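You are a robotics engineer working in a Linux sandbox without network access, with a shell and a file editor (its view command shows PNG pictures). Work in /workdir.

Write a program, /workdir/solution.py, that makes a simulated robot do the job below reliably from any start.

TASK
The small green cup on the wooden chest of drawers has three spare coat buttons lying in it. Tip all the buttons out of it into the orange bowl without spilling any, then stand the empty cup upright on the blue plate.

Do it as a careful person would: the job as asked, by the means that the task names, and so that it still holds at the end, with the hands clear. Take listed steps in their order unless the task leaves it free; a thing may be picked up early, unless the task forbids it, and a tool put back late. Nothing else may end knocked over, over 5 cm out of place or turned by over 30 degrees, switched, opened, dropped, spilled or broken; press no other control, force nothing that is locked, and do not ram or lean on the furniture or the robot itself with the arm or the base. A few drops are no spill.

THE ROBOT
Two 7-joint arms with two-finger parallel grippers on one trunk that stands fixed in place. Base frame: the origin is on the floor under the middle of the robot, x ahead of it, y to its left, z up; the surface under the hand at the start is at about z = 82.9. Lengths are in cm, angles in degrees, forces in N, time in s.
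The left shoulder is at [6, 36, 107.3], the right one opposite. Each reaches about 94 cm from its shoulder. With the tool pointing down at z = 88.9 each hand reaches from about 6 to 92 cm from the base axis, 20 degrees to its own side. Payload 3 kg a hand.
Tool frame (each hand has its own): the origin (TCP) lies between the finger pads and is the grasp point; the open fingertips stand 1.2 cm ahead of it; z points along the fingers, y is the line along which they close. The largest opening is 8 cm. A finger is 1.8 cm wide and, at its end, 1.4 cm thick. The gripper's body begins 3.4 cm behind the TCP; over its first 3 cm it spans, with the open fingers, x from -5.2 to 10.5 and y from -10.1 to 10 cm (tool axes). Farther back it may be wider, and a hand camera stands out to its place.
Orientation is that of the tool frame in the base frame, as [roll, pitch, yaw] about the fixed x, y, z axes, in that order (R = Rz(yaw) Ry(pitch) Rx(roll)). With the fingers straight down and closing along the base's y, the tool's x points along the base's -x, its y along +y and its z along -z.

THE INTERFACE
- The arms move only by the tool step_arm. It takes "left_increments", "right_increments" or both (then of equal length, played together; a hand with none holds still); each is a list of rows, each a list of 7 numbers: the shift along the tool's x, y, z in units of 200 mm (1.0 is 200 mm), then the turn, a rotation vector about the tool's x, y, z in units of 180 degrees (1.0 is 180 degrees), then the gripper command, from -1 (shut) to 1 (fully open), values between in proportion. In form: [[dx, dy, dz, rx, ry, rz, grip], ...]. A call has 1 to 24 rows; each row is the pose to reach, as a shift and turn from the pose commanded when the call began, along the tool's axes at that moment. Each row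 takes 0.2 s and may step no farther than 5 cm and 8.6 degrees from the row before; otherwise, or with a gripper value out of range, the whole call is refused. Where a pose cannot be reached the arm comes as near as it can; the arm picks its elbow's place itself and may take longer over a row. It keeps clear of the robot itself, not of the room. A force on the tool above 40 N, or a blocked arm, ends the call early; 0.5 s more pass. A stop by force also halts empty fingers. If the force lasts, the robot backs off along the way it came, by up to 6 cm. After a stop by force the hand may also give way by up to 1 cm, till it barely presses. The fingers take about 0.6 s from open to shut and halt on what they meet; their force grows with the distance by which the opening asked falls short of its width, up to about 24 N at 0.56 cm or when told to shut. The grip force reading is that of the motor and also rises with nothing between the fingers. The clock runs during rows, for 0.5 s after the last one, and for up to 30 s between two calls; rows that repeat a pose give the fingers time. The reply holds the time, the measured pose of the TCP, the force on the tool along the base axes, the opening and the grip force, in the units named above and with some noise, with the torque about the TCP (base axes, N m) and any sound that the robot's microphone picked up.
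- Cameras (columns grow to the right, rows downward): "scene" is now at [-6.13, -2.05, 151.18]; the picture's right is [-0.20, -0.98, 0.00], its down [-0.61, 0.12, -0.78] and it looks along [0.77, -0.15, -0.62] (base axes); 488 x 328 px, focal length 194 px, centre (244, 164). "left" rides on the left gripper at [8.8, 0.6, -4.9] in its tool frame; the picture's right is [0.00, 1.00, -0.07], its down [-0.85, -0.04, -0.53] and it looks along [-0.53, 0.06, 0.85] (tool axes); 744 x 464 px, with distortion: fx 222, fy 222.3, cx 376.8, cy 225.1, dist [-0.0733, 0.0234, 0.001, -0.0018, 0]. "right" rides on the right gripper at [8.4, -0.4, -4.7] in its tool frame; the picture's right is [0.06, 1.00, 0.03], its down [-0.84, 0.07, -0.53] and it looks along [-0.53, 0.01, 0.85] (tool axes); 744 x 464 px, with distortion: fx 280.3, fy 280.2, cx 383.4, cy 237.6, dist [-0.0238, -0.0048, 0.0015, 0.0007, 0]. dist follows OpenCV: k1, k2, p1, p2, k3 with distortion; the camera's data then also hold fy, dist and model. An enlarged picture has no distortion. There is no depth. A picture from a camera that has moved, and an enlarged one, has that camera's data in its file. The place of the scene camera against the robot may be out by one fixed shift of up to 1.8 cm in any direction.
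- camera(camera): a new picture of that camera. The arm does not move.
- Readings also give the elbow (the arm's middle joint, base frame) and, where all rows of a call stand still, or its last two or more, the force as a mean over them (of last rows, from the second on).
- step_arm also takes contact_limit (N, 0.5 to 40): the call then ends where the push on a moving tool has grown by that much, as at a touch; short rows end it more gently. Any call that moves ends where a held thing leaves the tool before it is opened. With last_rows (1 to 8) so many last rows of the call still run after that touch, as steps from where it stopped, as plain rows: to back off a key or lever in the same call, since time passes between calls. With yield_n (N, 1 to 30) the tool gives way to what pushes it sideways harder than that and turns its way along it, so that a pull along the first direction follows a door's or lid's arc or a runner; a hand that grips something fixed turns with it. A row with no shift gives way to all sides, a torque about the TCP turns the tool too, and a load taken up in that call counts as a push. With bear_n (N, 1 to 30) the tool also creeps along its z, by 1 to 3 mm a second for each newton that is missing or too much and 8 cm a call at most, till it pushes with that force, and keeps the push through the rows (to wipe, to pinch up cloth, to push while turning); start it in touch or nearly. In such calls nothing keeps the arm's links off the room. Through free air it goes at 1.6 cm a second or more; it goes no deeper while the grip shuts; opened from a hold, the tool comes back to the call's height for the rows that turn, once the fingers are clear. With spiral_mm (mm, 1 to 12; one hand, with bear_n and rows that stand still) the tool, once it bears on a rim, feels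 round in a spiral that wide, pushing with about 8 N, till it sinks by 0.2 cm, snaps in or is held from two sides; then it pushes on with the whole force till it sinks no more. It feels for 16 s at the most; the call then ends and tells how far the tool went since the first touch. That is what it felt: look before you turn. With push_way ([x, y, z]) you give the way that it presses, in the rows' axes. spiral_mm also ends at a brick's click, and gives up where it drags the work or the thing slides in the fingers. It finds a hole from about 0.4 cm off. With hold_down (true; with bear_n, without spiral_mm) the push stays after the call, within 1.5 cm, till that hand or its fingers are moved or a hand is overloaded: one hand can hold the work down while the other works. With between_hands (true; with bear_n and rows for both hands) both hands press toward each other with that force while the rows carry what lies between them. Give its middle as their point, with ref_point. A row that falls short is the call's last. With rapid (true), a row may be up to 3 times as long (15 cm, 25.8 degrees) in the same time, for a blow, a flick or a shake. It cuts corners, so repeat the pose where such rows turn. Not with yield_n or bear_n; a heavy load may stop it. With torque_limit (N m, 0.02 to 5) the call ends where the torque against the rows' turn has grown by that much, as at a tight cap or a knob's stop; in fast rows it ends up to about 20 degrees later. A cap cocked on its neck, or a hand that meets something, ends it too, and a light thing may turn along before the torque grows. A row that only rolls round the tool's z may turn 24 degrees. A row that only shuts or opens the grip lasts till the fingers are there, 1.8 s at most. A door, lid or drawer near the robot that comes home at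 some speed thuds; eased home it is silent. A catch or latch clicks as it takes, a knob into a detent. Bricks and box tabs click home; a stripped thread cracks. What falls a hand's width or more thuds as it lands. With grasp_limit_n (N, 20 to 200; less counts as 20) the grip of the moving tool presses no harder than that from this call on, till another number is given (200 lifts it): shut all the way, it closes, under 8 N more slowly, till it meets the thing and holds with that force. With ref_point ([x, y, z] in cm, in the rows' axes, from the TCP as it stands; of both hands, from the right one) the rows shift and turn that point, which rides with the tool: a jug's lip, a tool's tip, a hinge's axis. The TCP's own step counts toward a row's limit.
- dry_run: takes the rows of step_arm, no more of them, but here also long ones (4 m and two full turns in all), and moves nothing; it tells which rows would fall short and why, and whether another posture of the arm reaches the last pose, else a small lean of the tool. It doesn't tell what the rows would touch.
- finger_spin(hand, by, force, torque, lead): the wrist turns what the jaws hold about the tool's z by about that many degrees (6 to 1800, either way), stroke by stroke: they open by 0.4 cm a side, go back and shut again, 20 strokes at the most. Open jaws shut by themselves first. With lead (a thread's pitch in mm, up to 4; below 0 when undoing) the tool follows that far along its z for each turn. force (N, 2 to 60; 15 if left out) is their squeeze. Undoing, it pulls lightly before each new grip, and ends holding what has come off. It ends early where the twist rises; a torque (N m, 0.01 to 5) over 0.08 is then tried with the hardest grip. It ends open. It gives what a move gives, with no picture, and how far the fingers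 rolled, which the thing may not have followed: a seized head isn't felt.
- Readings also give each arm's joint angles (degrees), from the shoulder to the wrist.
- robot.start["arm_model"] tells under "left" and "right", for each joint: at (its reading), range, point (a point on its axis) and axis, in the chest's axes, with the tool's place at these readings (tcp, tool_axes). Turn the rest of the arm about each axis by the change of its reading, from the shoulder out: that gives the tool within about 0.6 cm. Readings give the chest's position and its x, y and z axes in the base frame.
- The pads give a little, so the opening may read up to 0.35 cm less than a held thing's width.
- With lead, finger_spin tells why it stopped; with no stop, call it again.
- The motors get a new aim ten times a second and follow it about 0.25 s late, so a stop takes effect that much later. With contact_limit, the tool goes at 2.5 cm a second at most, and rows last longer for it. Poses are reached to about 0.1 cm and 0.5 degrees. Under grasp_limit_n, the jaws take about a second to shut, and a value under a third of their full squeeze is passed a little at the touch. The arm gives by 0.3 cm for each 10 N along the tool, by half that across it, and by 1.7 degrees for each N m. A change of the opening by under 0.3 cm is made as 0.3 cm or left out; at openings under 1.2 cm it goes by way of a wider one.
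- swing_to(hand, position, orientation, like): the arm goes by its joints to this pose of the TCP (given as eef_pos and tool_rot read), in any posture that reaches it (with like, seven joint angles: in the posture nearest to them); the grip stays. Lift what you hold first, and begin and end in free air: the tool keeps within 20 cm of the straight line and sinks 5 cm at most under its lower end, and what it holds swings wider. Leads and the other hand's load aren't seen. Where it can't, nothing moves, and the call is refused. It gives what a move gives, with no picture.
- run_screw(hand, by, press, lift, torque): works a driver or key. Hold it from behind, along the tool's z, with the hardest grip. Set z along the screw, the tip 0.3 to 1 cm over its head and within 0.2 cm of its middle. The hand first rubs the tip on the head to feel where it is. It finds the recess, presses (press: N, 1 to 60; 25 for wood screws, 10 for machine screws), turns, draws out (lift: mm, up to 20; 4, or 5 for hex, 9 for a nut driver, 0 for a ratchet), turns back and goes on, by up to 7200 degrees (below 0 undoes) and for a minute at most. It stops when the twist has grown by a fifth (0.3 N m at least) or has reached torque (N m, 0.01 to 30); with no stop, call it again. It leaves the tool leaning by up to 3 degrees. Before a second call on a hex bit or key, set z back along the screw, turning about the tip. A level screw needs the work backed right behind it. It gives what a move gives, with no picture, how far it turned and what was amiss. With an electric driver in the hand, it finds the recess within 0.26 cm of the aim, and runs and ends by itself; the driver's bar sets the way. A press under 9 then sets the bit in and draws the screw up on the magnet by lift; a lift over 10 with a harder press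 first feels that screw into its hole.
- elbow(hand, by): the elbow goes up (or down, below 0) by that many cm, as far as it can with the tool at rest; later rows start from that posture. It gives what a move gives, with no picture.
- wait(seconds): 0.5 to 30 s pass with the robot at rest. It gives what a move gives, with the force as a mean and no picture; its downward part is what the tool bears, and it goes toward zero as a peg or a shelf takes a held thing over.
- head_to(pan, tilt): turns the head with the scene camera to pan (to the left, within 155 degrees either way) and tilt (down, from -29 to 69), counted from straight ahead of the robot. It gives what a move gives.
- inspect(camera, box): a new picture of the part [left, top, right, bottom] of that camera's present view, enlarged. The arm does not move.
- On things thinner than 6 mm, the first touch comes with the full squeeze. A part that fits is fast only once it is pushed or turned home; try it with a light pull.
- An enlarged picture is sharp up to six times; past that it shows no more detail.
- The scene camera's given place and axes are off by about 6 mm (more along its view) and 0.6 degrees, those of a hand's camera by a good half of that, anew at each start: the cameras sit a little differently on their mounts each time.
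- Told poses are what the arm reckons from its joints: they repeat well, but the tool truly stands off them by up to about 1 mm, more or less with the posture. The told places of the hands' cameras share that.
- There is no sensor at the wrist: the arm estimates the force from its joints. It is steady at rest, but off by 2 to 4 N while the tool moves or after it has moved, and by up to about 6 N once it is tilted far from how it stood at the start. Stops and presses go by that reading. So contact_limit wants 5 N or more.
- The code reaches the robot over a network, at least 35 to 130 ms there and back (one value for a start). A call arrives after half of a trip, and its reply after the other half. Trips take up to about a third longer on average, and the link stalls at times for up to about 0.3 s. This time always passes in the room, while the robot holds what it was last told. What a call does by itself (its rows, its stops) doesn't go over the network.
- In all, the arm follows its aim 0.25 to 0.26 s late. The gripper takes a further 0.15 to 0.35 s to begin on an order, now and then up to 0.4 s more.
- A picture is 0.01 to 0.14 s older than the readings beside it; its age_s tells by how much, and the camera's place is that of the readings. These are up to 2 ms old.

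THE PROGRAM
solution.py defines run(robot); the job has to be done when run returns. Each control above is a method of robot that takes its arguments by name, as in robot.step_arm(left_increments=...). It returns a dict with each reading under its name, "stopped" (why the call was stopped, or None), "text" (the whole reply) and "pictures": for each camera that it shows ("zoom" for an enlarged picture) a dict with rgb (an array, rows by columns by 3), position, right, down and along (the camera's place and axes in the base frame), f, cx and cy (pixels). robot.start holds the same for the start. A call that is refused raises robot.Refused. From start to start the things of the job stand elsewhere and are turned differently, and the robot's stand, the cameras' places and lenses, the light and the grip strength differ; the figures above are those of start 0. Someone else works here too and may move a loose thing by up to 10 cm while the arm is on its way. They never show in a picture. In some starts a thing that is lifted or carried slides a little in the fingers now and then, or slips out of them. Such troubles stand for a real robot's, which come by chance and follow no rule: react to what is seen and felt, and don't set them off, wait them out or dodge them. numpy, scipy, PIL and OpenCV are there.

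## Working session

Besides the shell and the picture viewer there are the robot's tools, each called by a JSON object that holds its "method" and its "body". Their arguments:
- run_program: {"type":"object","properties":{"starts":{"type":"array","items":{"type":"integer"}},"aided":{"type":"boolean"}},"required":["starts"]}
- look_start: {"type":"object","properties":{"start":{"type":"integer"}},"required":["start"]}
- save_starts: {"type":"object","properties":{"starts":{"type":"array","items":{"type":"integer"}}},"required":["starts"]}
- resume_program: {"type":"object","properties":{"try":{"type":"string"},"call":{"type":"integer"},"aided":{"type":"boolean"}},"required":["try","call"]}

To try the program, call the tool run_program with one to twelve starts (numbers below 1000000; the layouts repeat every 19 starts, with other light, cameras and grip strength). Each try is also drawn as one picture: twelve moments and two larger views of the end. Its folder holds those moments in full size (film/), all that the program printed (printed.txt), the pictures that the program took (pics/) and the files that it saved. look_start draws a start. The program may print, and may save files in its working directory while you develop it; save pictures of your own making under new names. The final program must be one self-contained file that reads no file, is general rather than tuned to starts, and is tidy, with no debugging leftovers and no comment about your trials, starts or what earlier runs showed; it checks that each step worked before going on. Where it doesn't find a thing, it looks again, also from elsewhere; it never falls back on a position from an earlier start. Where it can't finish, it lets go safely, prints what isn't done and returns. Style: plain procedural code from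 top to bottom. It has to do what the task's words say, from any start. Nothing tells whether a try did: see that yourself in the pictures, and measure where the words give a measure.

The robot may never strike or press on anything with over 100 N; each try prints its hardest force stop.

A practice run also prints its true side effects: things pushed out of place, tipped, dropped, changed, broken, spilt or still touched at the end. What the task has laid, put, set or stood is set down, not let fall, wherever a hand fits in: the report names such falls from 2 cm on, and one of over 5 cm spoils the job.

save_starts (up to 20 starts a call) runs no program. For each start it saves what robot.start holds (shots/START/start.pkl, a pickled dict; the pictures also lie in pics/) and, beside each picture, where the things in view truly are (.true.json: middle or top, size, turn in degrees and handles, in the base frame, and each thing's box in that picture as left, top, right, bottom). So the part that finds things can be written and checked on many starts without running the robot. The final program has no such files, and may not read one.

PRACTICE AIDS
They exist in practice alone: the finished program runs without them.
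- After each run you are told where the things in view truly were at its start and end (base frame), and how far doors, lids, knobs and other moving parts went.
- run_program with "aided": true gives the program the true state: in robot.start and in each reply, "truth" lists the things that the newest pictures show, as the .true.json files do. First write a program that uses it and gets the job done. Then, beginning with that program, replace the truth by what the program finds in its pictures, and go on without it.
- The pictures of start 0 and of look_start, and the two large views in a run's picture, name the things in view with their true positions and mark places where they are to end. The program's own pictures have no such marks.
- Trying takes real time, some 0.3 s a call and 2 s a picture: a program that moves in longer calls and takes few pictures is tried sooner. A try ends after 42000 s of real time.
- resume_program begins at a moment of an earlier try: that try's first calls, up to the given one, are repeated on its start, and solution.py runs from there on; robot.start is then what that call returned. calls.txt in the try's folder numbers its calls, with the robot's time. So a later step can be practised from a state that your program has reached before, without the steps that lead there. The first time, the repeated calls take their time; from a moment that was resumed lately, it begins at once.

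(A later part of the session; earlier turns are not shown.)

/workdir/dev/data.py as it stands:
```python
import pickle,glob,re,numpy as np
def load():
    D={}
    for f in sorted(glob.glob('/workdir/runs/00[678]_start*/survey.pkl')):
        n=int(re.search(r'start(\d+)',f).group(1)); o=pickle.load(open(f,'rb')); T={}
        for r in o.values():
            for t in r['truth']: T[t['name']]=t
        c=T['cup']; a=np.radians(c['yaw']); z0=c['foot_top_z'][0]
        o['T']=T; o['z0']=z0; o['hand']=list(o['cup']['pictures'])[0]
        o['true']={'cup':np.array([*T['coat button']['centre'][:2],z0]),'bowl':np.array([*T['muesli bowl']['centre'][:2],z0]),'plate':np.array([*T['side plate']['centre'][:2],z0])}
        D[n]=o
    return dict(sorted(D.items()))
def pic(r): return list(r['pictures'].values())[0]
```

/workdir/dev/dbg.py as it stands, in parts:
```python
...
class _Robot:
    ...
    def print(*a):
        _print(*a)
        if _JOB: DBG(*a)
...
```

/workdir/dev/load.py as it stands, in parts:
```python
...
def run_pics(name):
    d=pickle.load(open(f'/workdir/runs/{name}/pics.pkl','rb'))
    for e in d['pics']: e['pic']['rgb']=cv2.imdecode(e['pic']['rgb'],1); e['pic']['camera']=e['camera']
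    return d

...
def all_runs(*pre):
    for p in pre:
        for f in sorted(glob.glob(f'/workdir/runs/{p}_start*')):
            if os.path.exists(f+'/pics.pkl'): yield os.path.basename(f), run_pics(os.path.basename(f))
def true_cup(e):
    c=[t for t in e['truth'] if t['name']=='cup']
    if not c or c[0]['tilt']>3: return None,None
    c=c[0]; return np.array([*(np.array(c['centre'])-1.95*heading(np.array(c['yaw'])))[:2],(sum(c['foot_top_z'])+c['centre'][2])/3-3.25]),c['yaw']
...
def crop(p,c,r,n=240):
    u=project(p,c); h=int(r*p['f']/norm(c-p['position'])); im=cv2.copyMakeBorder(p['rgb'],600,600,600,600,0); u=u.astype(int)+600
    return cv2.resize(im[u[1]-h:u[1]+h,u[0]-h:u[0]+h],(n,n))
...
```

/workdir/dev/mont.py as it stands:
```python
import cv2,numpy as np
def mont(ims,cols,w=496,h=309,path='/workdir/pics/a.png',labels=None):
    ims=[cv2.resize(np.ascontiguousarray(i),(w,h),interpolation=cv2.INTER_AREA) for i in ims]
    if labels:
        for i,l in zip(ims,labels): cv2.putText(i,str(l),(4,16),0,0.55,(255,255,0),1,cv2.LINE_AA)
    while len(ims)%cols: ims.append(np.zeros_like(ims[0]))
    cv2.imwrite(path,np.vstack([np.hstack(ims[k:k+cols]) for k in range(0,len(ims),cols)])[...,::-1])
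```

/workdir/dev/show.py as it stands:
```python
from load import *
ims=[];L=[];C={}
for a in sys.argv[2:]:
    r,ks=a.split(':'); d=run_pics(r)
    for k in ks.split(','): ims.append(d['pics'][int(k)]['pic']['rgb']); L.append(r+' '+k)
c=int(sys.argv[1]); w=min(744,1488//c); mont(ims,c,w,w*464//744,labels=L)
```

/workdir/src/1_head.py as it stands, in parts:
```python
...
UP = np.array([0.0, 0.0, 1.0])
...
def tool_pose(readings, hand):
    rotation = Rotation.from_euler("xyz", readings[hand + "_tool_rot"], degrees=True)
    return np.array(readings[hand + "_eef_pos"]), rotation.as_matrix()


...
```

```bash
cd /workdir && python dev/summ.py 020; sed -n 1,62p runs/020_start20/log.txt | cut -c1-230
```

```text
020_start20 dq 8.0 
    L y-30.0 l-20.0 c11.8 hov[ 0.12 -0. 0.03] s-0.03 s-0.04 touch-0.01 
    R y-225.0 l43.0 c8.55 hov[ 0.06 -0.08 0.11] s0.04 <<stopped (right hand): the held thing left the tool; the commanded pose is now th>> <Trouble: the cup is not between the fingers> <Trouble: no upright cup shows where it was seen before> <Trouble: no upright cup shows where it was seen before> <Trouble: no upright cup shows where it was seen before> <Trouble: no upright cup shows where it was seen before> <Trouble: no upright cup shows where it was seen before> <Trouble: no upright cup shows where it was seen before> <Trouble: no upright cup shows where it was seen before> <Trouble: no upright cup shows where it was seen before> <Not done: the buttons have not been tipped into the bowl.> <Not done: standing the cup on the plate.>
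020_start22 dq 4.0 
    L y-157.5 l20.0 c10.16 hov[-0.23 0.21 0.99] s0.01 s-0.04 touch0.15 
    R y-30.0 l43.0 c6.51 hov[-0.21 0.14 0.31] s0.06 s0.19 recheck bowl scene 0.0 0.44 4.1 <buttons 3> s0.2 touch0.56 <buttons 3>
020_start23 dq 4.0 
    L y-195.0 l-20.0 c13.76 hov[ 0.01 0.1 -0.05] s-0.06 s0.03 touch-0.04 
    R y22.5 l43.0 c8.32 hov[0.04 0.17 0.49] s0.02 s0.03 <buttons 2> s0.04 recheck bowl scene 0.1 0.79 0.71 <buttons 2> s0.1 touch0.52 <buttons 2> <Not sure: the cup was tipped out, but only 2 of 3 buttons show in the bowl.>
020_start25 dq 5.0 
    R y45.0 l43.0 c8.83 hov[0.07 0.18 0.24] s0.05 s0.14 <buttons 3> s0.07 touch0.53 <buttons 3>
020_start26 dq 6.0 
    L y-7.5 l0.0 c12.69 hov[ 0.03 -0.15 -0.04] s0.08 s-0.09 touch-0.1 
    R y-225.0 l43.0 c8.16 hov[-0.22 -0.26 0.39] s0.03 s0.05 recheck bowl scene 0.0 0.42 4.7 <buttons 2> s0.08 recheck bowl left 0.08 0.77 0.81 recheck bowl scene 0.08 0.77 0.54 <buttons 2> recheck plate left 0.0 0.5 2.56 s0.04 touch0.52 <buttons 2> <Not sure: the cup was tipped out, but only 2 of 3 buttons show in the bowl.>
020_start27 dq 3.0 
    L y-180.0 l20.0 c11.69 hov[ 0.29 0.1 -0.46] s-0.01 s-0.06 touch-0.02 
    R y-37.5 l43.0 c7.3 hov[-0.11 0.27 0.36] s-0.01 s0.07 thud112 <buttons 3> recheck plate left 0.0 0.19 2.55 s-0.03 touch0.64 <MISSING ['plate']> <buttons 3>
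020_start28 dq 8.0 
    L y52.5 l20.0 c13.64 hov[ 0.28 -0.09 -0.18] s0. s0.04 touch-0.01 
    L y-37.5 l43.0 c10.55 hov[ 0.02 -0.06 0.09] s0.04 s0.05 <buttons 3> s0.15 touch0.52 <buttons 3>
020_start303 dq 7.0 
    L y-187.5 l0.0 c11.3 hov[ 0.1 0.28 -0.3 ] s0.19 s0.26 touch-0.09 
    R y0.0 l43.0 c8.45 hov[0.06 0.11 0.11] s0. s-0.03 <buttons 3> s0.05 touch0.47 <buttons 3>
020_start37 dq 6.0 
    L y-187.5 l0.0 c11.41 hov[-0.08 0.34 0.33] s-0.05 s-0.07 touch-0.19 
    R y7.5 l43.0 c7.8 hov[0.12 0. 0.19] s0.03 s0.09 recheck bowl left 0.23 0.58 2.34 <FOUND AGAIN bowl [0.71 0.21 0.  ]> <REFUSED> s0.09 <buttons 3> s0.09 touch0.51 <buttons 3>
020_start45 dq 5.0 
    L y-30.0 l-20.0 c12.79 hov[-0.09 -0.15 -0.18] s0.01 s-0.01 touch0.06 
    R y45.0 l43.0 c8.72 hov[-0.25 -0.09 0.31] s0.05 s0.08 thud101 thud107 <buttons 2> s0.11 recheck bowl scene 0.07 0.85 0.51 <buttons 2> s0.09 touch0.51 <buttons 2> <Not sure: the cup was tipped out, but only 2 of 3 buttons show in the bowl.>
020_start47 dq 7.0 
    L y52.5 l20.0 c12.17 hov[ 0.18 0.02 -0.04] s0.04 s-0.03 touch-0.05 
    L y-22.5 l43.0 c9.8 hov[-0.18 0.02 0.25] s0.04 s0.08 thud130 <buttons 3> s0.07 touch0.54 <buttons 3>
020_start56 dq 6.0 
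    L y-187.5 l0.0 c10.41 hov[0.09 0.27 0.3 ] s-0. s-0.05 touch-0.09 
    R y0.0 l43.0 c7.72 hov[ 0.12 -0.03 0.49] s0.02 s0.08 <buttons 3> s0.05 touch0.54 <buttons 3>
      pic 0 camera left ['find_things', 'survey']
      pic 1 camera right ['find_things', 'survey']
      pic 2 camera scene ['find_things', 'survey']
  cup sightings [(0.97, 0.09), (0.87, 0.47)]
      t 5.0 l [ 46.02  39.99 123.66] w 8.0 0.0 F [-0.5  1.6  0.8] q [-11 -31  -1 127  14  80 -74] dq 2.0 
      t 8.1 r [ 77.25 -24.95 119.24] w 8.0 0.1 F [-0.9  1.2 -0.5] q [ 10  20   4  79 -20  66 -87] dq 4.0 
      t 9.7 r [ 82.61 -22.44 116.54] w 8.0 0.0 F [-1.   0.3 -0.1] q [  13   29    1   73  -27   57 -125] dq 1.0 
      pic 3 camera right ['look_from_above', 'survey']
  cup sightings [(0.59, 1.74)]
      t 11.5 r [ 60.5    0.36 116.47] w 8.0 0.0 F [0.  0.3 1. ] q [  38    6    2  104  -32   54 -110] dq 2.0 
      pic 4 camera right ['look_from_above', 'survey']
  cup sightings [(0.91, 0.36)]
      t 14.1 r [ 46.   -40.   123.65] w 8.0 0.1 F [-0.2  0.9 -0.2] q [-12 -34   1 130  13  75 -56] dq 1.0 
      t 16.1 l [ 61.45  13.03 117.22] w 8.0 0.2 F [ 3.5 -1.2  2.8] q [ 25   6   8  99 -34  78 -80] dq 8.0 
      pic 5 camera left ['look_from_above', 'survey']
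      pic 6 inspect left ['survey', 'attempt']
  cup sightings [(0.98, 0.19)]
  err survey cup [0.17 0.07 0.43] -1.0 0.99 bowl [-0.05  0.21] plate [0.12 0.15]
plan left yaw -30.0 lean -20.0 direct False cost 11.8
      t 28.1 l [64.05 17.03 94.2 ] w 8.0 0.1 F [ 0.3 -1.9  0.5] q [ 22  28   0  96 -11  73 -28] dq 0.0 
      pic 7 camera left ['pick_up', 'handle_cup']
  cup sightings [(0.97, 0.19)]
  err hover cup [ 0.12 -0.    0.03] 1.0 0.99 bowl [-0.05  0.21] plate [0.12 0.15]
      t 30.1 l [64.09 16.87 92.59] w 8.0 0.0 F [ 0.6 -3.2  2.1] q [ 22  30   0  96 -10  72 -26] dq 0.0 
      t 33.5 l [64.   16.95 87.83] w 8.0 0.1 F [ 0.1 -2.3  1.9] q [ 21  34   0  98 -11  67 -25] dq 0.0 
      t 35.4 l [64.01 16.95 87.83] w 6.17 24.7 F [ 0.  -2.2  1.8] q [ 21  34   0  98 -11  67 -25] dq 0.0 
      pic 8 camera left ['pick_up', 'handle_cup']
held fit [(0.79, array([-0.26,  0.02, -0.1 ])), (0.84, array([-0.2 , -0.01, -0.16])), (0.82, array([-0.07, -0.09, -0.27])), (0.9, array([ 0.13, -0.2 , -0.67]))]
      t 37.1 l [64.01 16.91 89.82] w 6.17 24.1 F [ 0.7 -1.5 -0.1] q [ 21  32   0  97 -11  69 -26] dq 0.0 
      pic 9 camera left ['update_hold', 'check_hold']
held fit [(0.8, array([-0.33,  0.2 ,  0.53])), (0.83, array([-0.29,  0.18,  0.47])), (0.82, array([-0.19,  0.1 ,  0.36])), (0.9, array([ 0.02, -0.  , -0.03]))]
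  slide [ 0.02 -0.   -0.03]
  err held [0.01 0.01 0.07] hold [ 0.15 -0.09  4.3 ] lean -20.0
  stand cost 11.86
      t 39.1 l [67.22 23.74 91.83] w 6.17 24.0 F [ 1.5 -1.5 -0.5] q [ 16  29  -1 100 -19  63 -48] dq 1.0 
      pic 10 camera left ['update_hold', 'set_down']
held fit [(0.83, array([-0.35,  0.2 ,  0.55])), (0.83, array([-0.3 ,  0.17,  0.5 ])), (0.79, array([-0.16,  0.08,  0.37])), (0.92, array([ 0.04, -0.03, -0.04]))]
  slide [ 0.04 -0.03 -0.04]
  err held [0.06 0.04 0.07] hold [ 0.15 -0.09  4.31] lean -20.0
      t 40.6 l [67.24 23.75 90.07] w 6.17 24.3 F [ 1.1 -2.9  0. ] q [ 16  30  -1 101 -19  61 -48] dq 1.0 
      t 44.0 l [67.19 23.7  87.83] w 6.17 23.4 F [ 2.2 -1.7  2.4] q [ 16  32  -1 101 -20  59 -48] dq 1.0 stopped in row 14 (left hand): the force on the tool changed by as much as was asked; the commanded pose now lies on the row'
  touch True -0.01
      t 45.7 l [67.19 23.7  87.83] w 7.98 0.1 F [ 2.2 -2.1  2.8] q [ 16  32  -1 101 -20  59 -47] dq 1.0 
      t 47.5 l [67.17 23.66 95.05] w 7.98 0.0 F [ 2.1 -1.9  1. ] q [ 16  26   0  99 -18  66 -49] dq 0.0 
      t 48.4 l [ 66.86  24.35 101.35] w 7.98 0.0 F [ 1.6 -1.4  1. ] q [ 15  21   0  97 -17  73 -52] dq 0.0 
      t 50.7 l [ 46.    40.01 123.47] w 7.98 0.0 F [ 0.3  0.7 -1.7] q [-11 -32  -1 127  14  80 -74] dq 2.0 
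      pic 11 camera left ['find_things', 'survey']
      pic 12 camera right ['find_things', 'survey']
      pic 13 camera scene ['find_things', 'survey']
  cup sightings [(1.0, 0.11), (1.0, 0.62)]
      t 55.6 r [ 82.36 -22.52 116.2 ] w 8.0 0.0 F [-1.7 -0.2  0.7] q [  12   28    2   74  -28   57 -125] dq 2.0 
      pic 14 camera right ['look_from_above', 'survey']
  cup sightings [(0.0, 0.0)]
      t 58.1 r [ 60.46   0.46 116.17] w 8.0 0.0 F [1.1 1.8 0.2] q [  38    7    1  104  -32   54 -110] dq 1.0 
      pic 15 camera right ['look_from_above', 'survey']
  cup sightings [(0.88, 0.1)]
      t 60.5 r [ 46.04 -40.08 123.38] w 8.0 0.0 F [ 1.4  1.3 -0.4] q [-12 -34   1 130  13  75 -56] dq 1.0 
      t 62.4 l [ 64.85  20.11 116.92] w 7.98 0.0 F [ 2.6 -2.   1.4] q [ 18   6   7 101 -34  73 -86] dq 7.0 
      pic 16 camera left ['look_from_above', 'survey']
      pic 17 inspect left ['survey', 'attempt']
  cup sightings [(0.98, 0.12)]
  err survey cup [-0.08 -0.12  0.33] 2.0 0.99 bowl [0.16 0.06] plate [0.17 0.12]
```

View /workdir/runs/020_start20/film.png

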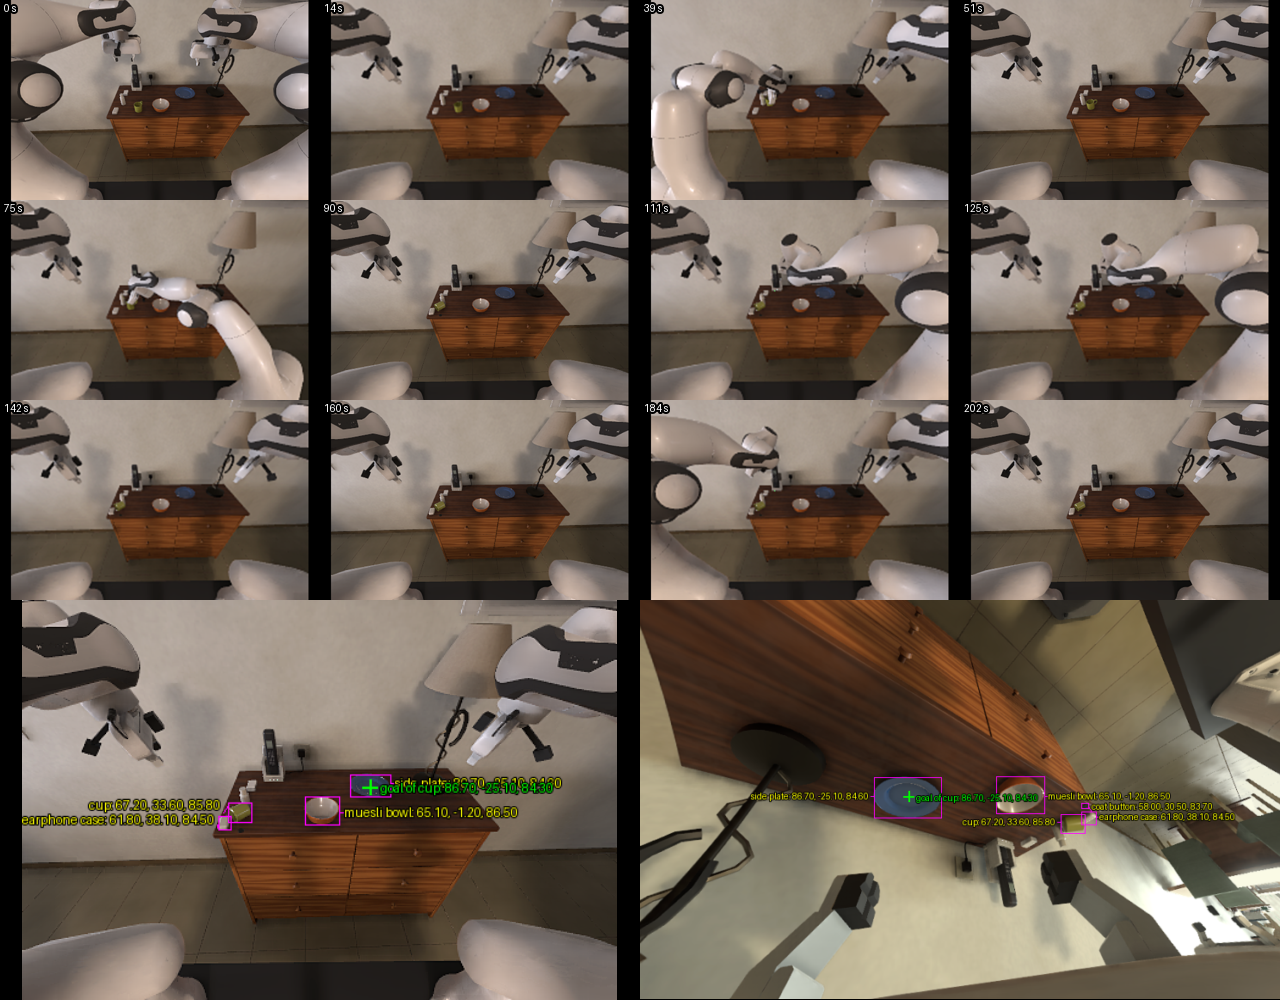

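```bash
cd /workdir && sed -n 63,100p runs/020_start20/log.txt | cut -c1-260; grep -B8 "held thing left" runs/*/log.txt | grep -E " t [0-9]|cost" | cut -c1-170; ls runs/020_start20 runs/020_start20/film; sed -n 48,58p runs/020_start20/calls.txt | cut -c1-400
```

```text
plan right yaw -225.0 lean 43.0 direct True cost 8.55
      t 68.8 l [ 45.97  40.03 123.8 ] w 7.98 0.1 F [ 0.2  0.7 -0.1] q [-11 -32  -1 127  14  80 -74] dq 2.0 
      t 72.2 r [67.14 23.48 95.09] w 8.0 0.1 F [1.1 0.4 0.6] q [ 38  55   3  61  46  44 -80] dq 3.0 
      pic 18 camera right ['pick_up', 'handle_cup']
  cup sightings [(0.77, 0.44)]
  err hover cup [ 0.06 -0.08  0.11] 0.0 0.99 bowl [0.16 0.06] plate [0.17 0.12]
      t 75.0 r [67.18 23.38 93.61] w 8.0 0.2 F [2.6 0.7 0.5] q [ 39  56   3  62  46  42 -80] dq 3.0 
      t 78.4 r [67.16 23.52 88.88] w 8.0 0.0 F [0.5 0.4 1. ] q [ 38  60   5  61  47  39 -82] dq 5.0 
      t 80.1 r [67.17 23.53 88.87] w 6.29 24.3 F [0.3 0.7 0.9] q [ 38  60   5  60  47  39 -82] dq 5.0 
      pic 19 camera right ['pick_up', 'handle_cup']
held fit [(0.66, array([ 0.41,  0.29, -0.16])), (0.45, array([ 0.03,  0.33, -0.13])), (0.35, array([ 0.03, -0.02,  0.04])), (0.31, array([-0.06, -0.17,  0.28]))]
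      t 81.9 r [67.13 23.57 90.84] w 6.29 23.8 F [ 0.8  2.  -2.9] q [ 38  58   4  61  46  40 -80] dq 4.0 
      pic 20 camera right ['update_hold', 'check_hold']
held fit [(0.72, array([-0.14,  0.02,  0.04])), (0.45, array([-0.03,  0.11,  0.02])), (0.33, array([ 0.08, -0.02,  0.17])), (0.28, array([-0.16, -0.13,  0.32]))]
  slide [-0.14  0.02  0.04]
  err held [0.07 0.   0.15] hold [ 0.24 -0.24  5.23] lean 43.0
  pour cost 6.15
      t 84.2 r [67.04 22.98 97.58] w 2.6 0.2 F [ 1.5  0.6 -0.8] q [ 38  52   4  64  44  44 -77] dq 4.0 stopped (right hand): the held thing left the tool; the commanded pose is now the measured one
Trouble: the cup is not between the fingers
      t 86.3 r [67.14 22.94 97.64] w 7.98 0.2 F [-0.1  0.4  0. ] q [ 38  52   4  63  44  44 -77] dq 4.0 
      t 89.5 r [ 45.96 -40.   123.66] w 7.98 0.0 F [ 1.1  1.3 -0.6] q [-12 -34   1 130  13  75 -56] dq 1.0 
      pic 21 camera left ['find_things', 'survey']
      pic 22 camera right ['find_things', 'survey']
      pic 23 camera scene ['find_things', 'survey']
  cup sightings [(0.74, 0.07), (0.62, 1.75)]
      t 94.5 r [ 82.03 -22.85 116.89] w 7.98 0.0 F [-0.9  0.1  0.3] q [  11   27    3   75  -28   57 -125] dq 3.0 
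      pic 24 camera right ['look_from_above', 'survey']
  cup sightings [(0.0, 0.0)]
      t 96.9 r [ 60.48   0.48 116.8 ] w 7.98 0.0 F [0.  1.1 0.2] q [  37    6    2  103  -32   55 -111] dq 2.0 
      pic 25 camera right ['look_from_above', 'survey']
  cup sightings [(0.39, 0.94)]
      t 99.5 r [ 46.04 -40.08 124.03] w 7.98 0.0 F [ 0.6  1.8 -1.1] q [-12 -34   1 130  13  76 -56] dq 1.0 
      t 101.3 l [ 63.96  28.53 117.64] w 7.98 0.1 F [ 1.3 -1.   1.9] q [ 12   3   5 102 -33  78 -80] dq 5.0 
      pic 26 camera left ['look_from_above', 'survey']
      pic 27 inspect left ['survey', 'attempt']
  cup sightings [(0.54, 0.88)]
Trouble: no upright cup shows where it was seen before
      t 103.4 l [ 45.98  40.08 124.05] w 7.98 0.0 F [-0.3  1.3 -0.4] q [-11 -31  -1 126  14  81 -74] dq 2.0 
runs/010_start0/log.txt-      t 49.0 r [75.37  6.02 92.8 ] w 8.0 0.0 F [0.8 2.1 0. ] q [ 12  53  20  70  36  48 -92] dq 20.0 
runs/010_start0/log.txt-      t 51.8 r [75.32  6.03 88.77] w 8.0 0.1 F [ 1.8  2.  -0.3] q [ 12  57  21  69  36  46 -95] dq 21.0 
runs/010_start0/log.txt-      t 53.7 r [75.29  6.06 88.81] w 6.32 24.4 F [ 3.5  2.  -1.5] q [ 11  57  21  69  36  45 -95] dq 21.0 
runs/010_start0/log.txt-      t 55.3 r [75.35  6.03 90.25] w 6.32 23.5 F [ 0.3  2.3 -2.4] q [ 12  56  21  69  36  46 -94] dq 21.0 
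runs/010_start0/log.txt-  pour cost 5.07 4.82
runs/010_start0/log.txt:      t 57.6 r [76.15  4.92 97.32] w 0.0 17.8 F [-1.6  1.3 -1. ] q [ 11  49  20  70  35  49 -89] dq 20.0 stopped in row 6 (right hand): the held t
runs/010_start0/log.txt-      t 103.4 r [75.31  6.22 92.76] w 7.95 0.0 F [0.6 2.2 0.1] q [  6  54  30  73  26  42 -86] dq 30.0 
runs/010_start0/log.txt-      t 106.2 r [75.36  6.25 88.8 ] w 7.95 0.1 F [1.4 2.1 0.5] q [  6  58  30  72  27  39 -88] dq 31.0 
runs/010_start0/log.txt-      t 108.0 r [75.35  6.25 88.8 ] w 6.29 23.9 F [-0.2  3.4  0.5] q [  6  58  30  73  27  38 -89] dq 31.0 
runs/010_start0/log.txt-      t 109.7 r [75.32  6.24 90.21] w 6.29 24.4 F [ 0.8  2.7 -2.8] q [  5  57  31  73  27  39 -88] dq 31.0 
runs/010_start0/log.txt-  pour cost 5.39 5.16
runs/010_start0/log.txt:      t 112.1 r [76.13  5.44 97.11] w 0.0 18.8 F [ 0.   2.9 -0.6] q [  5  51  30  73  26  43 -82] dq 30.0 stopped in row 5 (right hand): the held 
runs/010_start0/log.txt-      t 158.9 r [75.17  6.69 92.91] w 7.95 0.0 F [ 0.7  1.8 -1.1] q [  3  62  38  61  14  55 -89] dq 38.0 
runs/010_start0/log.txt-      t 161.8 r [75.16  6.8  88.93] w 7.95 0.0 F [ 0.4  2.6 -0.4] q [  3  66  38  60  14  53 -90] dq 38.0 
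runs/010_start0/log.txt-      t 163.6 r [75.2   6.75 88.96] w 6.35 24.3 F [ 2.5  2.5 -0.8] q [  4  66  38  60  13  53 -90] dq 38.0 
runs/010_start0/log.txt-      t 165.9 r [75.18  6.77 90.33] w 6.18 24.1 F [ 1.   0.2 -3.6] q [  3  65  38  60  13  54 -90] dq 38.0 
runs/010_start0/log.txt-  pour cost 11.57 8.27
runs/010_start0/log.txt:      t 170.2 r [83.8  -6.38 97.49] w 0.0 0.2 F [-0.2  2.1 -0.9] q [ -2  49  29  78  21  26 -63] dq 32.0 stopped in row 14 (right hand): the held 
runs/011_start19/log.txt-      t 50.4 l [75.36  6.13 88.06] w 8.0 0.1 F [0.4 1.4 0.2] q [ 39  53 -24  70  22  61  80] dq 24.0 
runs/011_start19/log.txt-      t 52.1 l [75.36  6.13 88.08] w 6.28 40.3 F [0.8 1.5 0.1] q [ 39  53 -24  70  22  61  80] dq 24.0 
runs/011_start19/log.txt-      t 54.4 l [75.3   6.03 89.63] w 6.22 39.5 F [ 1.9  0.7 -2.5] q [ 41  52 -26  70  23  63  79] dq 26.0 
runs/011_start19/log.txt-  stand cost 13.84 [74.42  5.45 83.35]
runs/011_start19/log.txt-      t 58.5 l [74.81  5.7  91.47] w 6.2 39.1 F [ 2.6 -0.3 -2.5] q [ 34  49 -15  68  12  66  21] dq 15.0 
runs/011_start19/log.txt:      t 61.0 l [74.61  5.55 92.73] w 0.0 30.8 F [1.2 0.1 2.1] q [ 30  49  -8  66   5  69 -18] dq 8.0 stopped in row 9 (left hand): the held thing
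runs/014_start3/log.txt-      t 116.0 r [70.61 15.88 88.87] w 6.16 43.6 F [-0.6  0.  -1.4] q [ 42  53  -2  75 -71  30 -83] dq 2.0 
runs/014_start3/log.txt-  stand cost 2.01 [ 86.14 -22.55  83.02]
runs/014_start3/log.txt:      t 118.0 r [64.33  7.97 90.09] w 2.52 5.8 F [-5.   1.  10.2] q [ 40  36   1 100 -82  35 -65] dq 1.0 stopped (right hand): the held thing left
runs/016_start404/log.txt-      t 38.2 l [66.44 13.26 88.57] w 6.29 19.2 F [-3.3  1.9 -1. ] q [ 22  27   1 112 -32  34 -94] dq 1.0 
runs/016_start404/log.txt-  stand cost 10.83 [69.68  7.35 82.19]
runs/016_start404/log.txt:      t 40.7 l [69.67  7.22 90.77] w 1.29 0.0 F [-0.1  0.6  1.9] q [ 29  38   0  88 -23  58 -71] dq 0.0 stopped (left hand): the held thing left
runs/017_start0/log.txt-      t 327.6 r [77.41  5.2  90.31] w 6.23 23.7 F [ 1.4  1.4 -3.5] q [ 37  56  -3  65 -50  50  94] dq 3.0 
runs/017_start0/log.txt-  pour cost 4.95
runs/017_start0/log.txt:      t 329.5 r [77.56  4.65 94.52] w 1.19 0.1 F [ 1.5  0.5 -3.4] q [ 37  52  -2  66 -48  52  91] dq 2.0 stopped (right hand): the held thing left
runs/019_start0/log.txt-      t 45.3 r [75.08  6.44 90.32] w 6.21 24.2 F [ 0.5  0.5 -2.1] q [ 39  54  -1  68 -51  52  98] dq 1.0 
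runs/019_start0/log.txt-  pour cost 4.09
runs/019_start0/log.txt:      t 47.1 r [75.21  6.06 97.61] w 0.0 0.1 F [ 1.2  0.1 -2.7] q [ 38  48   0  68 -48  56  93] dq 1.0 stopped (right hand): the held thing left t
runs/020_start20/log.txt-      t 81.9 r [67.13 23.57 90.84] w 6.29 23.8 F [ 0.8  2.  -2.9] q [ 38  58   4  61  46  40 -80] dq 4.0 
runs/020_start20/log.txt-  pour cost 6.15
runs/020_start20/log.txt:      t 84.2 r [67.04 22.98 97.58] w 2.6 0.2 F [ 1.5  0.6 -0.8] q [ 38  52   4  64  44  44 -77] dq 4.0 stopped (right hand): the held thing left 
runs/020_start20:
calls.txt
film
film.png
log.txt
pics
pics.pkl
printed.txt
solution.py

runs/020_start20/film:
00_0s.png
01_14s.png
02_39s.png
03_51s.png
04_75s.png
05_90s.png
06_111s.png
07_125s.png
08_142s.png
09_160s.png
10_184s.png
11_202s.png
48 81.9 s step_arm
49 81.9 s camera
50 84.2 s swing_to
51 86.3 s step_arm
52 89.5 s swing_to
53 89.5 s camera
54 89.6 s camera
55 89.7 s camera
56 94.5 s swing_to
57 94.5 s camera
58 96.9 s swing_to
```

```bash
cd /workdir && for r in $(grep -l "has slid" runs/01[4-9]*/log.txt runs/02*/log.txt); do echo $r; grep -B12 "has slid" $r | grep -E " t [0-9]|slide|err held|plan" | cut -c1-150; done; cd dev; python - <<'EOF'
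from load import *
for name in ('010_start0','011_start19','014_start3','016_start404','017_start0','019_start0','020_start20'):
    d=run_pics(name); last=None; print(name)
    for k,e in enumerate(d['pics']):
        c=[t for t in e['truth'] or [] if t['name']=='cup']
        if not c: continue
        c=c[0]; cur=(np.array(c['centre']),c['yaw'],c['tilt'],e['job'].get('holder'))
        if last is not None and last[3] and not cur[3]:
            h=last[3]; z=tool_pose(laste['readings'],h)[1][:,2]
            print('  ',k,laste['stack'][:3],last,'->',cur,'tool z',z)
        last=cur; laste=e
d=run_pics('020_start20')
for k in (21,22,26,27): print([(t['name'],t['centre'],t.get('tilt')) for t in d['pics'][k]['truth'] if t['name'] in('cup','coat button')])
EOF
python show.py 2 020_start20:19,20,26,27
```

```text
runs/015_start7/log.txt
      t 107.5 r [68.53 25.01 92.83] w 8.0 0.1 F [-0.3  0.3 -0.9] q [ 40  59   4  61  46  31 -70] dq 4.0 
      t 111.0 r [68.54 25.   88.14] w 8.0 0.1 F [ 0.2 -0.7  0. ] q [ 40  64   6  58  46  28 -72] dq 6.0 
      t 112.6 r [68.5  25.04 88.1 ] w 6.26 31.8 F [ 0.2 -0.3 -0.8] q [ 40  64   5  58  46  28 -72] dq 6.0 
      t 114.5 r [68.51 25.09 89.99] w 6.26 30.6 F [-0.7  0.1 -1.6] q [ 40  62   5  59  46  29 -71] dq 6.0 
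      pic 20 camera right ['slide_of_cup', 'pick_up']
  slide [-0.22  0.19 -1.8 ]
  err held [ 0.16  0.28 -0.07] hold [-0.25  0.25  7.2 ] lean 45.0
runs/016_start808/log.txt
      t 39.0 r [74.02 18.29 93.09] w 8.0 0.1 F [ 0.3 -2.5 -0.1] q [ 34  58   3  60  44  35 -70] dq 3.0 
      t 42.4 r [74.06 18.34 88.3 ] w 8.0 0.0 F [-0.5 -0.6 -0.5] q [ 34  64   5  57  44  32 -72] dq 5.0 
      t 44.1 r [74.06 18.35 88.31] w 6.23 31.5 F [-0.5 -0.6 -0.5] q [ 34  63   5  57  44  32 -72] dq 5.0 
      t 46.0 r [74.11 18.33 90.35] w 6.2 31.0 F [ 1.1 -0.6  1.2] q [ 34  61   4  58  44  33 -71] dq 5.0 
  slide [-0.13 -0.1  -2.04]
  err held [-0.1  -0.47 -0.04] hold [0.32 0.13 7.14] lean 43.0
      t 83.9 l [74.31 19.03 92.06] w 8.0 0.2 F [-1.1  0.1 -0.6] q [ 20  38  -2  85 -22  61 -70] dq 2.0 
      t 87.3 l [74.28 18.96 87.38] w 8.0 0.1 F [-0.9  0.7  1.2] q [ 20  42  -2  86 -22  57 -68] dq 2.0 
      t 89.2 l [74.28 18.96 87.38] w 6.2 30.9 F [-0.9  0.8  1.1] q [ 20  42  -2  86 -22  57 -68] dq 2.0 
      t 91.8 l [74.28 19.02 89.34] w 6.23 31.1 F [-1.9 -0.6 -1.9] q [ 20  41  -2  86 -22  59 -69] dq 2.0 
  slide [-0.32 -0.18 -1.53]
  err held [-0.23 -0.21  0.  ] hold [0.15 0.09 5.89] lean -20.0
runs/017_start0/log.txt
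      t 443.6 r [76.97  5.46 93.06] w 8.0 0.1 F [ 0.8  0.4 -0.6] q [ 37  53  -1  65 -50  53  94] dq 1.0 
      t 447.0 r [77.    5.29 88.24] w 8.0 0.0 F [ 0.6  2.3 -0.3] q [ 38  58  -2  64 -50  51  96] dq 2.0 
      t 449.0 r [76.96  5.24 88.24] w 6.26 24.0 F [0.5 1.7 0.1] q [ 38  58  -2  64 -50  50  97] dq 2.0 
      t 450.9 r [77.03  5.25 90.29] w 6.32 0.1 F [ 0.9  0.9 -2.6] q [ 38  56  -2  64 -50  52  95] dq 2.0 
  slide [ 0.01  0.11 -2.22]
  err held [ 0.46 -0.19  0.2 ] hold [-0.24 -0.24  7.14] lean 43.0
010_start0
   10 ['take', 'cup_slid', 'pick_up'] (array([75.6,  4.4, 87.6]), -82.0, 1, 'right') -> (array([75.5,  4.8, 86.2]), -86.0, 0, None) tool z [-0.03  0.71 -0.71]
   20 ['take', 'cup_slid', 'pick_up'] (array([75.4,  4.7, 87.6]), -86.0, 1, 'right') -> (array([75.3,  5.4, 86.2]), -91.0, 0, None) tool z [ 0.02  0.71 -0.7 ]
   30 ['take', 'cup_slid', 'pick_up'] (array([75.3,  6.3, 86.2]), -77.0, 2, 'right') -> (array([76.5, -6.7, 85.2]), -67.0, 89, None) tool z [-0.14  0.69 -0.71]
011_start19
   10 ['take', 'cup_slid', 'pick_up'] (array([75.6,  4.6, 86.2]), -85.0, 1, 'left') -> (array([73.6,  5.4, 86.2]), 179.0, 0, None) tool z [ 0.01  0.01 -1.  ]
   59 ['take', 'cup_slid', 'set_down'] (array([ 68.2, -26. ,  90.8]), 4.0, 4, 'right') -> (array([ 68. , -26.1,  86.7]), 4.0, 0, None) tool z [-0.6   0.16 -0.78]
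014_start3
   16 ['take', 'slide_of_cup', 'set_down'] (array([72.8, 17.9, 88.6]), 52.0, 8, 'left') -> (array([72.5, 17.3, 84.8]), 53.0, 0, None) tool z [-0.43 -0.56 -0.71]
   26 ['take', 'slide_of_cup', 'pick_up'] (array([72.5, 17.3, 86.8]), 53.0, 0, 'right') -> (array([66.8, 10.8, 84.8]), 69.0, 0, None) tool z [ 0.76  0.02 -0.65]
   47 ['take', 'slide_of_cup', 'set_down'] (array([ 88.1, -22.1,  89.6]), 14.0, 0, 'right') -> (array([ 88. , -22.1,  85.3]), 14.0, 0, None) tool z [ 0.22  0.53 -0.82]
016_start404
   10 ['take', 'update_hold', 'check_hold'] (array([68.3, 13.1, 87.2]), -3.0, 0, 'left') -> (array([70.9,  7.7, 85.3]), 4.0, 0, None) tool z [ 0.27  0.2  -0.94]
   21 ['take', 'update_hold', 'set_down'] (array([70.7,  8.9, 89.2]), 28.0, 0, 'left') -> (array([70.7,  8.9, 85.3]), 28.0, 0, None) tool z [-0. -0. -1.]
   39 ['take', 'update_hold', 'set_down'] (array([ 88.6, -12.9,  90.2]), 10.0, 0, 'right') -> (array([ 88.7, -12.8,  85.8]), 10.0, 0, None) tool z [ 0.34  0.59 -0.73]
017_start0
   16 ['take', 'update_hold', 'set_down'] (array([75.8,  4.3, 90.1]), -81.0, 0, 'right') -> (array([75.9,  4.3, 86.2]), -81.0, 0, None) tool z [ 0.59 -0.34 -0.73]
   27 ['take', 'update_hold', 'set_down'] (array([78.1,  3.9, 90.2]), -76.0, 0, 'left') -> (array([78.1,  3.9, 86.2]), -76.0, 0, None) tool z [-0.   -0.35 -0.94]
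   43 ['take', 'update_hold', 'set_down'] (array([78.1,  3.6, 90.3]), -79.0, 1, 'right') -> (array([78.1,  3.6, 86.2]), -79.0, 0, None) tool z [ 0.6  -0.33 -0.73]
   59 ['take', 'update_hold', 'set_down'] (array([78.2,  3.3, 90.3]), -83.0, 1, 'right') -> (array([78.2,  3.3, 86.2]), -83.0, 0, None) tool z [ 0.57 -0.37 -0.73]
   69 ['take', 'update_hold', 'check_hold'] (array([78.2,  3.1, 88.1]), -82.0, 1, 'right') -> (array([78. ,  3.4, 86.2]), -72.0, 0, None) tool z [ 0.6  -0.31 -0.73]
   85 ['take', 'update_hold', 'set_down'] (array([78. ,  3.2, 90.2]), -76.0, 0, 'right') -> (array([77.9,  3.3, 86.2]), -76.0, 0, None) tool z [ 0.62 -0.29 -0.73]
   96 ['take', 'update_hold', 'set_down'] (array([77.4,  3.4, 86.2]), -80.0, 0, 'right') -> (array([77.4,  3.4, 86.2]), -80.0, 0, None) tool z [ 0.59 -0.33 -0.73]
   112 ['take', 'update_hold', 'set_down'] (array([77.6,  3.2, 90.3]), -78.0, 0, 'right') -> (array([77.6,  3.2, 86.2]), -78.0, 0, None) tool z [ 0.62 -0.29 -0.73]
   128 ['take', 'update_hold', 'set_down'] (array([77.8,  3.1, 90.3]), -75.0, 0, 'right') -> (array([77.8,  3.1, 86.2]), -75.0, 0, None) tool z [ 0.63 -0.27 -0.73]
019_start0
   10 ['take', 'update_hold', 'check_hold'] (array([75.7,  4.4, 88.2]), -83.0, 0, 'right') -> (array([75.4,  5.2, 86.2]), -77.0, 0, None) tool z [ 0.59 -0.33 -0.73]
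   21 ['take', 'update_hold', 'set_down'] (array([79.5,  9.9, 90.4]), 30.0, 0, 'left') -> (array([79.6,  9.9, 86.2]), 30.0, 0, None) tool z [ 0. -0. -1.]
   48 ['take', 'update_hold', 'set_down'] (array([ 66.3, -23.9,  91. ]), 115.0, 1, 'right') -> (array([ 66.3, -23.8,  86.7]), 115.0, 0, None) tool z [-0.66  0.18 -0.73]
020_start20
   11 ['take', 'update_hold', 'set_down'] (array([68.5, 22.5, 90.7]), -46.0, 0, 'left') -> (array([68.5, 22.5, 86.7]), -46.0, 0, None) tool z [-0.09  0.33 -0.94]
   21 ['take', 'update_hold', 'check_hold'] (array([68.4, 22.5, 88.7]), -45.0, 0, 'right') -> (array([67.2, 33.6, 85.8]), 47.0, 89, None) tool z [ 0.01  0.68 -0.73]
[('cup', [67.2, 33.6, 85.8], 89), ('coat button', [58.0, 30.5, 83.7], 0), ('coat button', [65.4, 32.5, 84.4], 169)]
[('cup', [67.2, 33.6, 85.8], 89), ('coat button', [58.0, 30.5, 83.7], 0), ('coat button', [65.4, 32.5, 84.4], 169)]
[('cup', [67.2, 33.6, 85.8], 89), ('coat button', [58.0, 30.5, 83.7], 0)]
[('cup', [67.2, 33.6, 85.8], 89), ('coat button', [58.0, 30.5, 83.7], 0)]
```

View /workdir/pics/a.png

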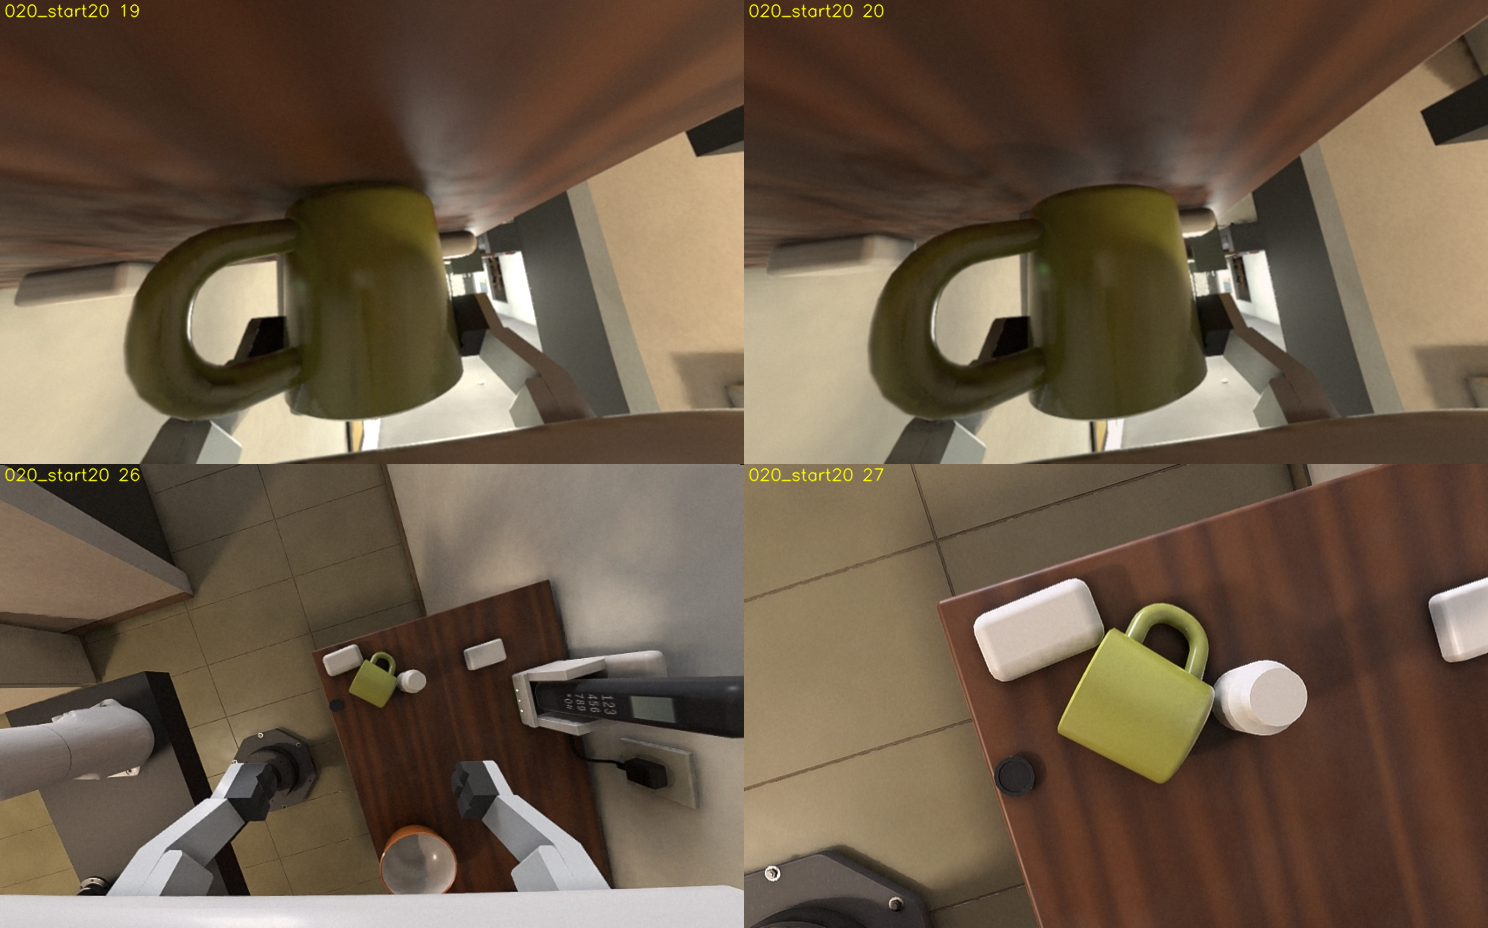

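```bash
cd /workdir/dev && cat mont.py; cat > t20.py <<'EOF'
from load import *
ims=[];L=[]
for name,d in all_runs(*sys.argv[1:]):
    ks=[k for k,e in enumerate(d['pics']) if e['kind']=='inspect' and 'count_arrivals' not in e['stack']]
    for k in (ks[0],ks[-1]):
        e=d['pics'][k]; c,_=true_cup(e)
        if c is None: continue
        ims.append(crop(e['pic'],c+3*UP,5,180)); L.append(name[9:]+' '+str(e['job']['poured'])[0]+' %.0f'%norm((e['pic']['position']-c)[:2]))
mont(ims,8,180,180,labels=L)
EOF
python t20.py 020 016
```

```text
import cv2,numpy as np
def mont(ims,cols,w=496,h=309,path='/workdir/pics/a.png',labels=None):
    ims=[cv2.resize(np.ascontiguousarray(i),(w,h),interpolation=cv2.INTER_AREA) for i in ims]
    if labels:
        for i,l in zip(ims,labels): cv2.putText(i,str(l),(4,16),0,0.55,(255,255,0),1,cv2.LINE_AA)
    while len(ims)%cols: ims.append(np.zeros_like(ims[0]))
    cv2.imwrite(path,np.vstack([np.hstack(ims[k:k+cols]) for k in range(0,len(ims),cols)])[...,::-1])
```

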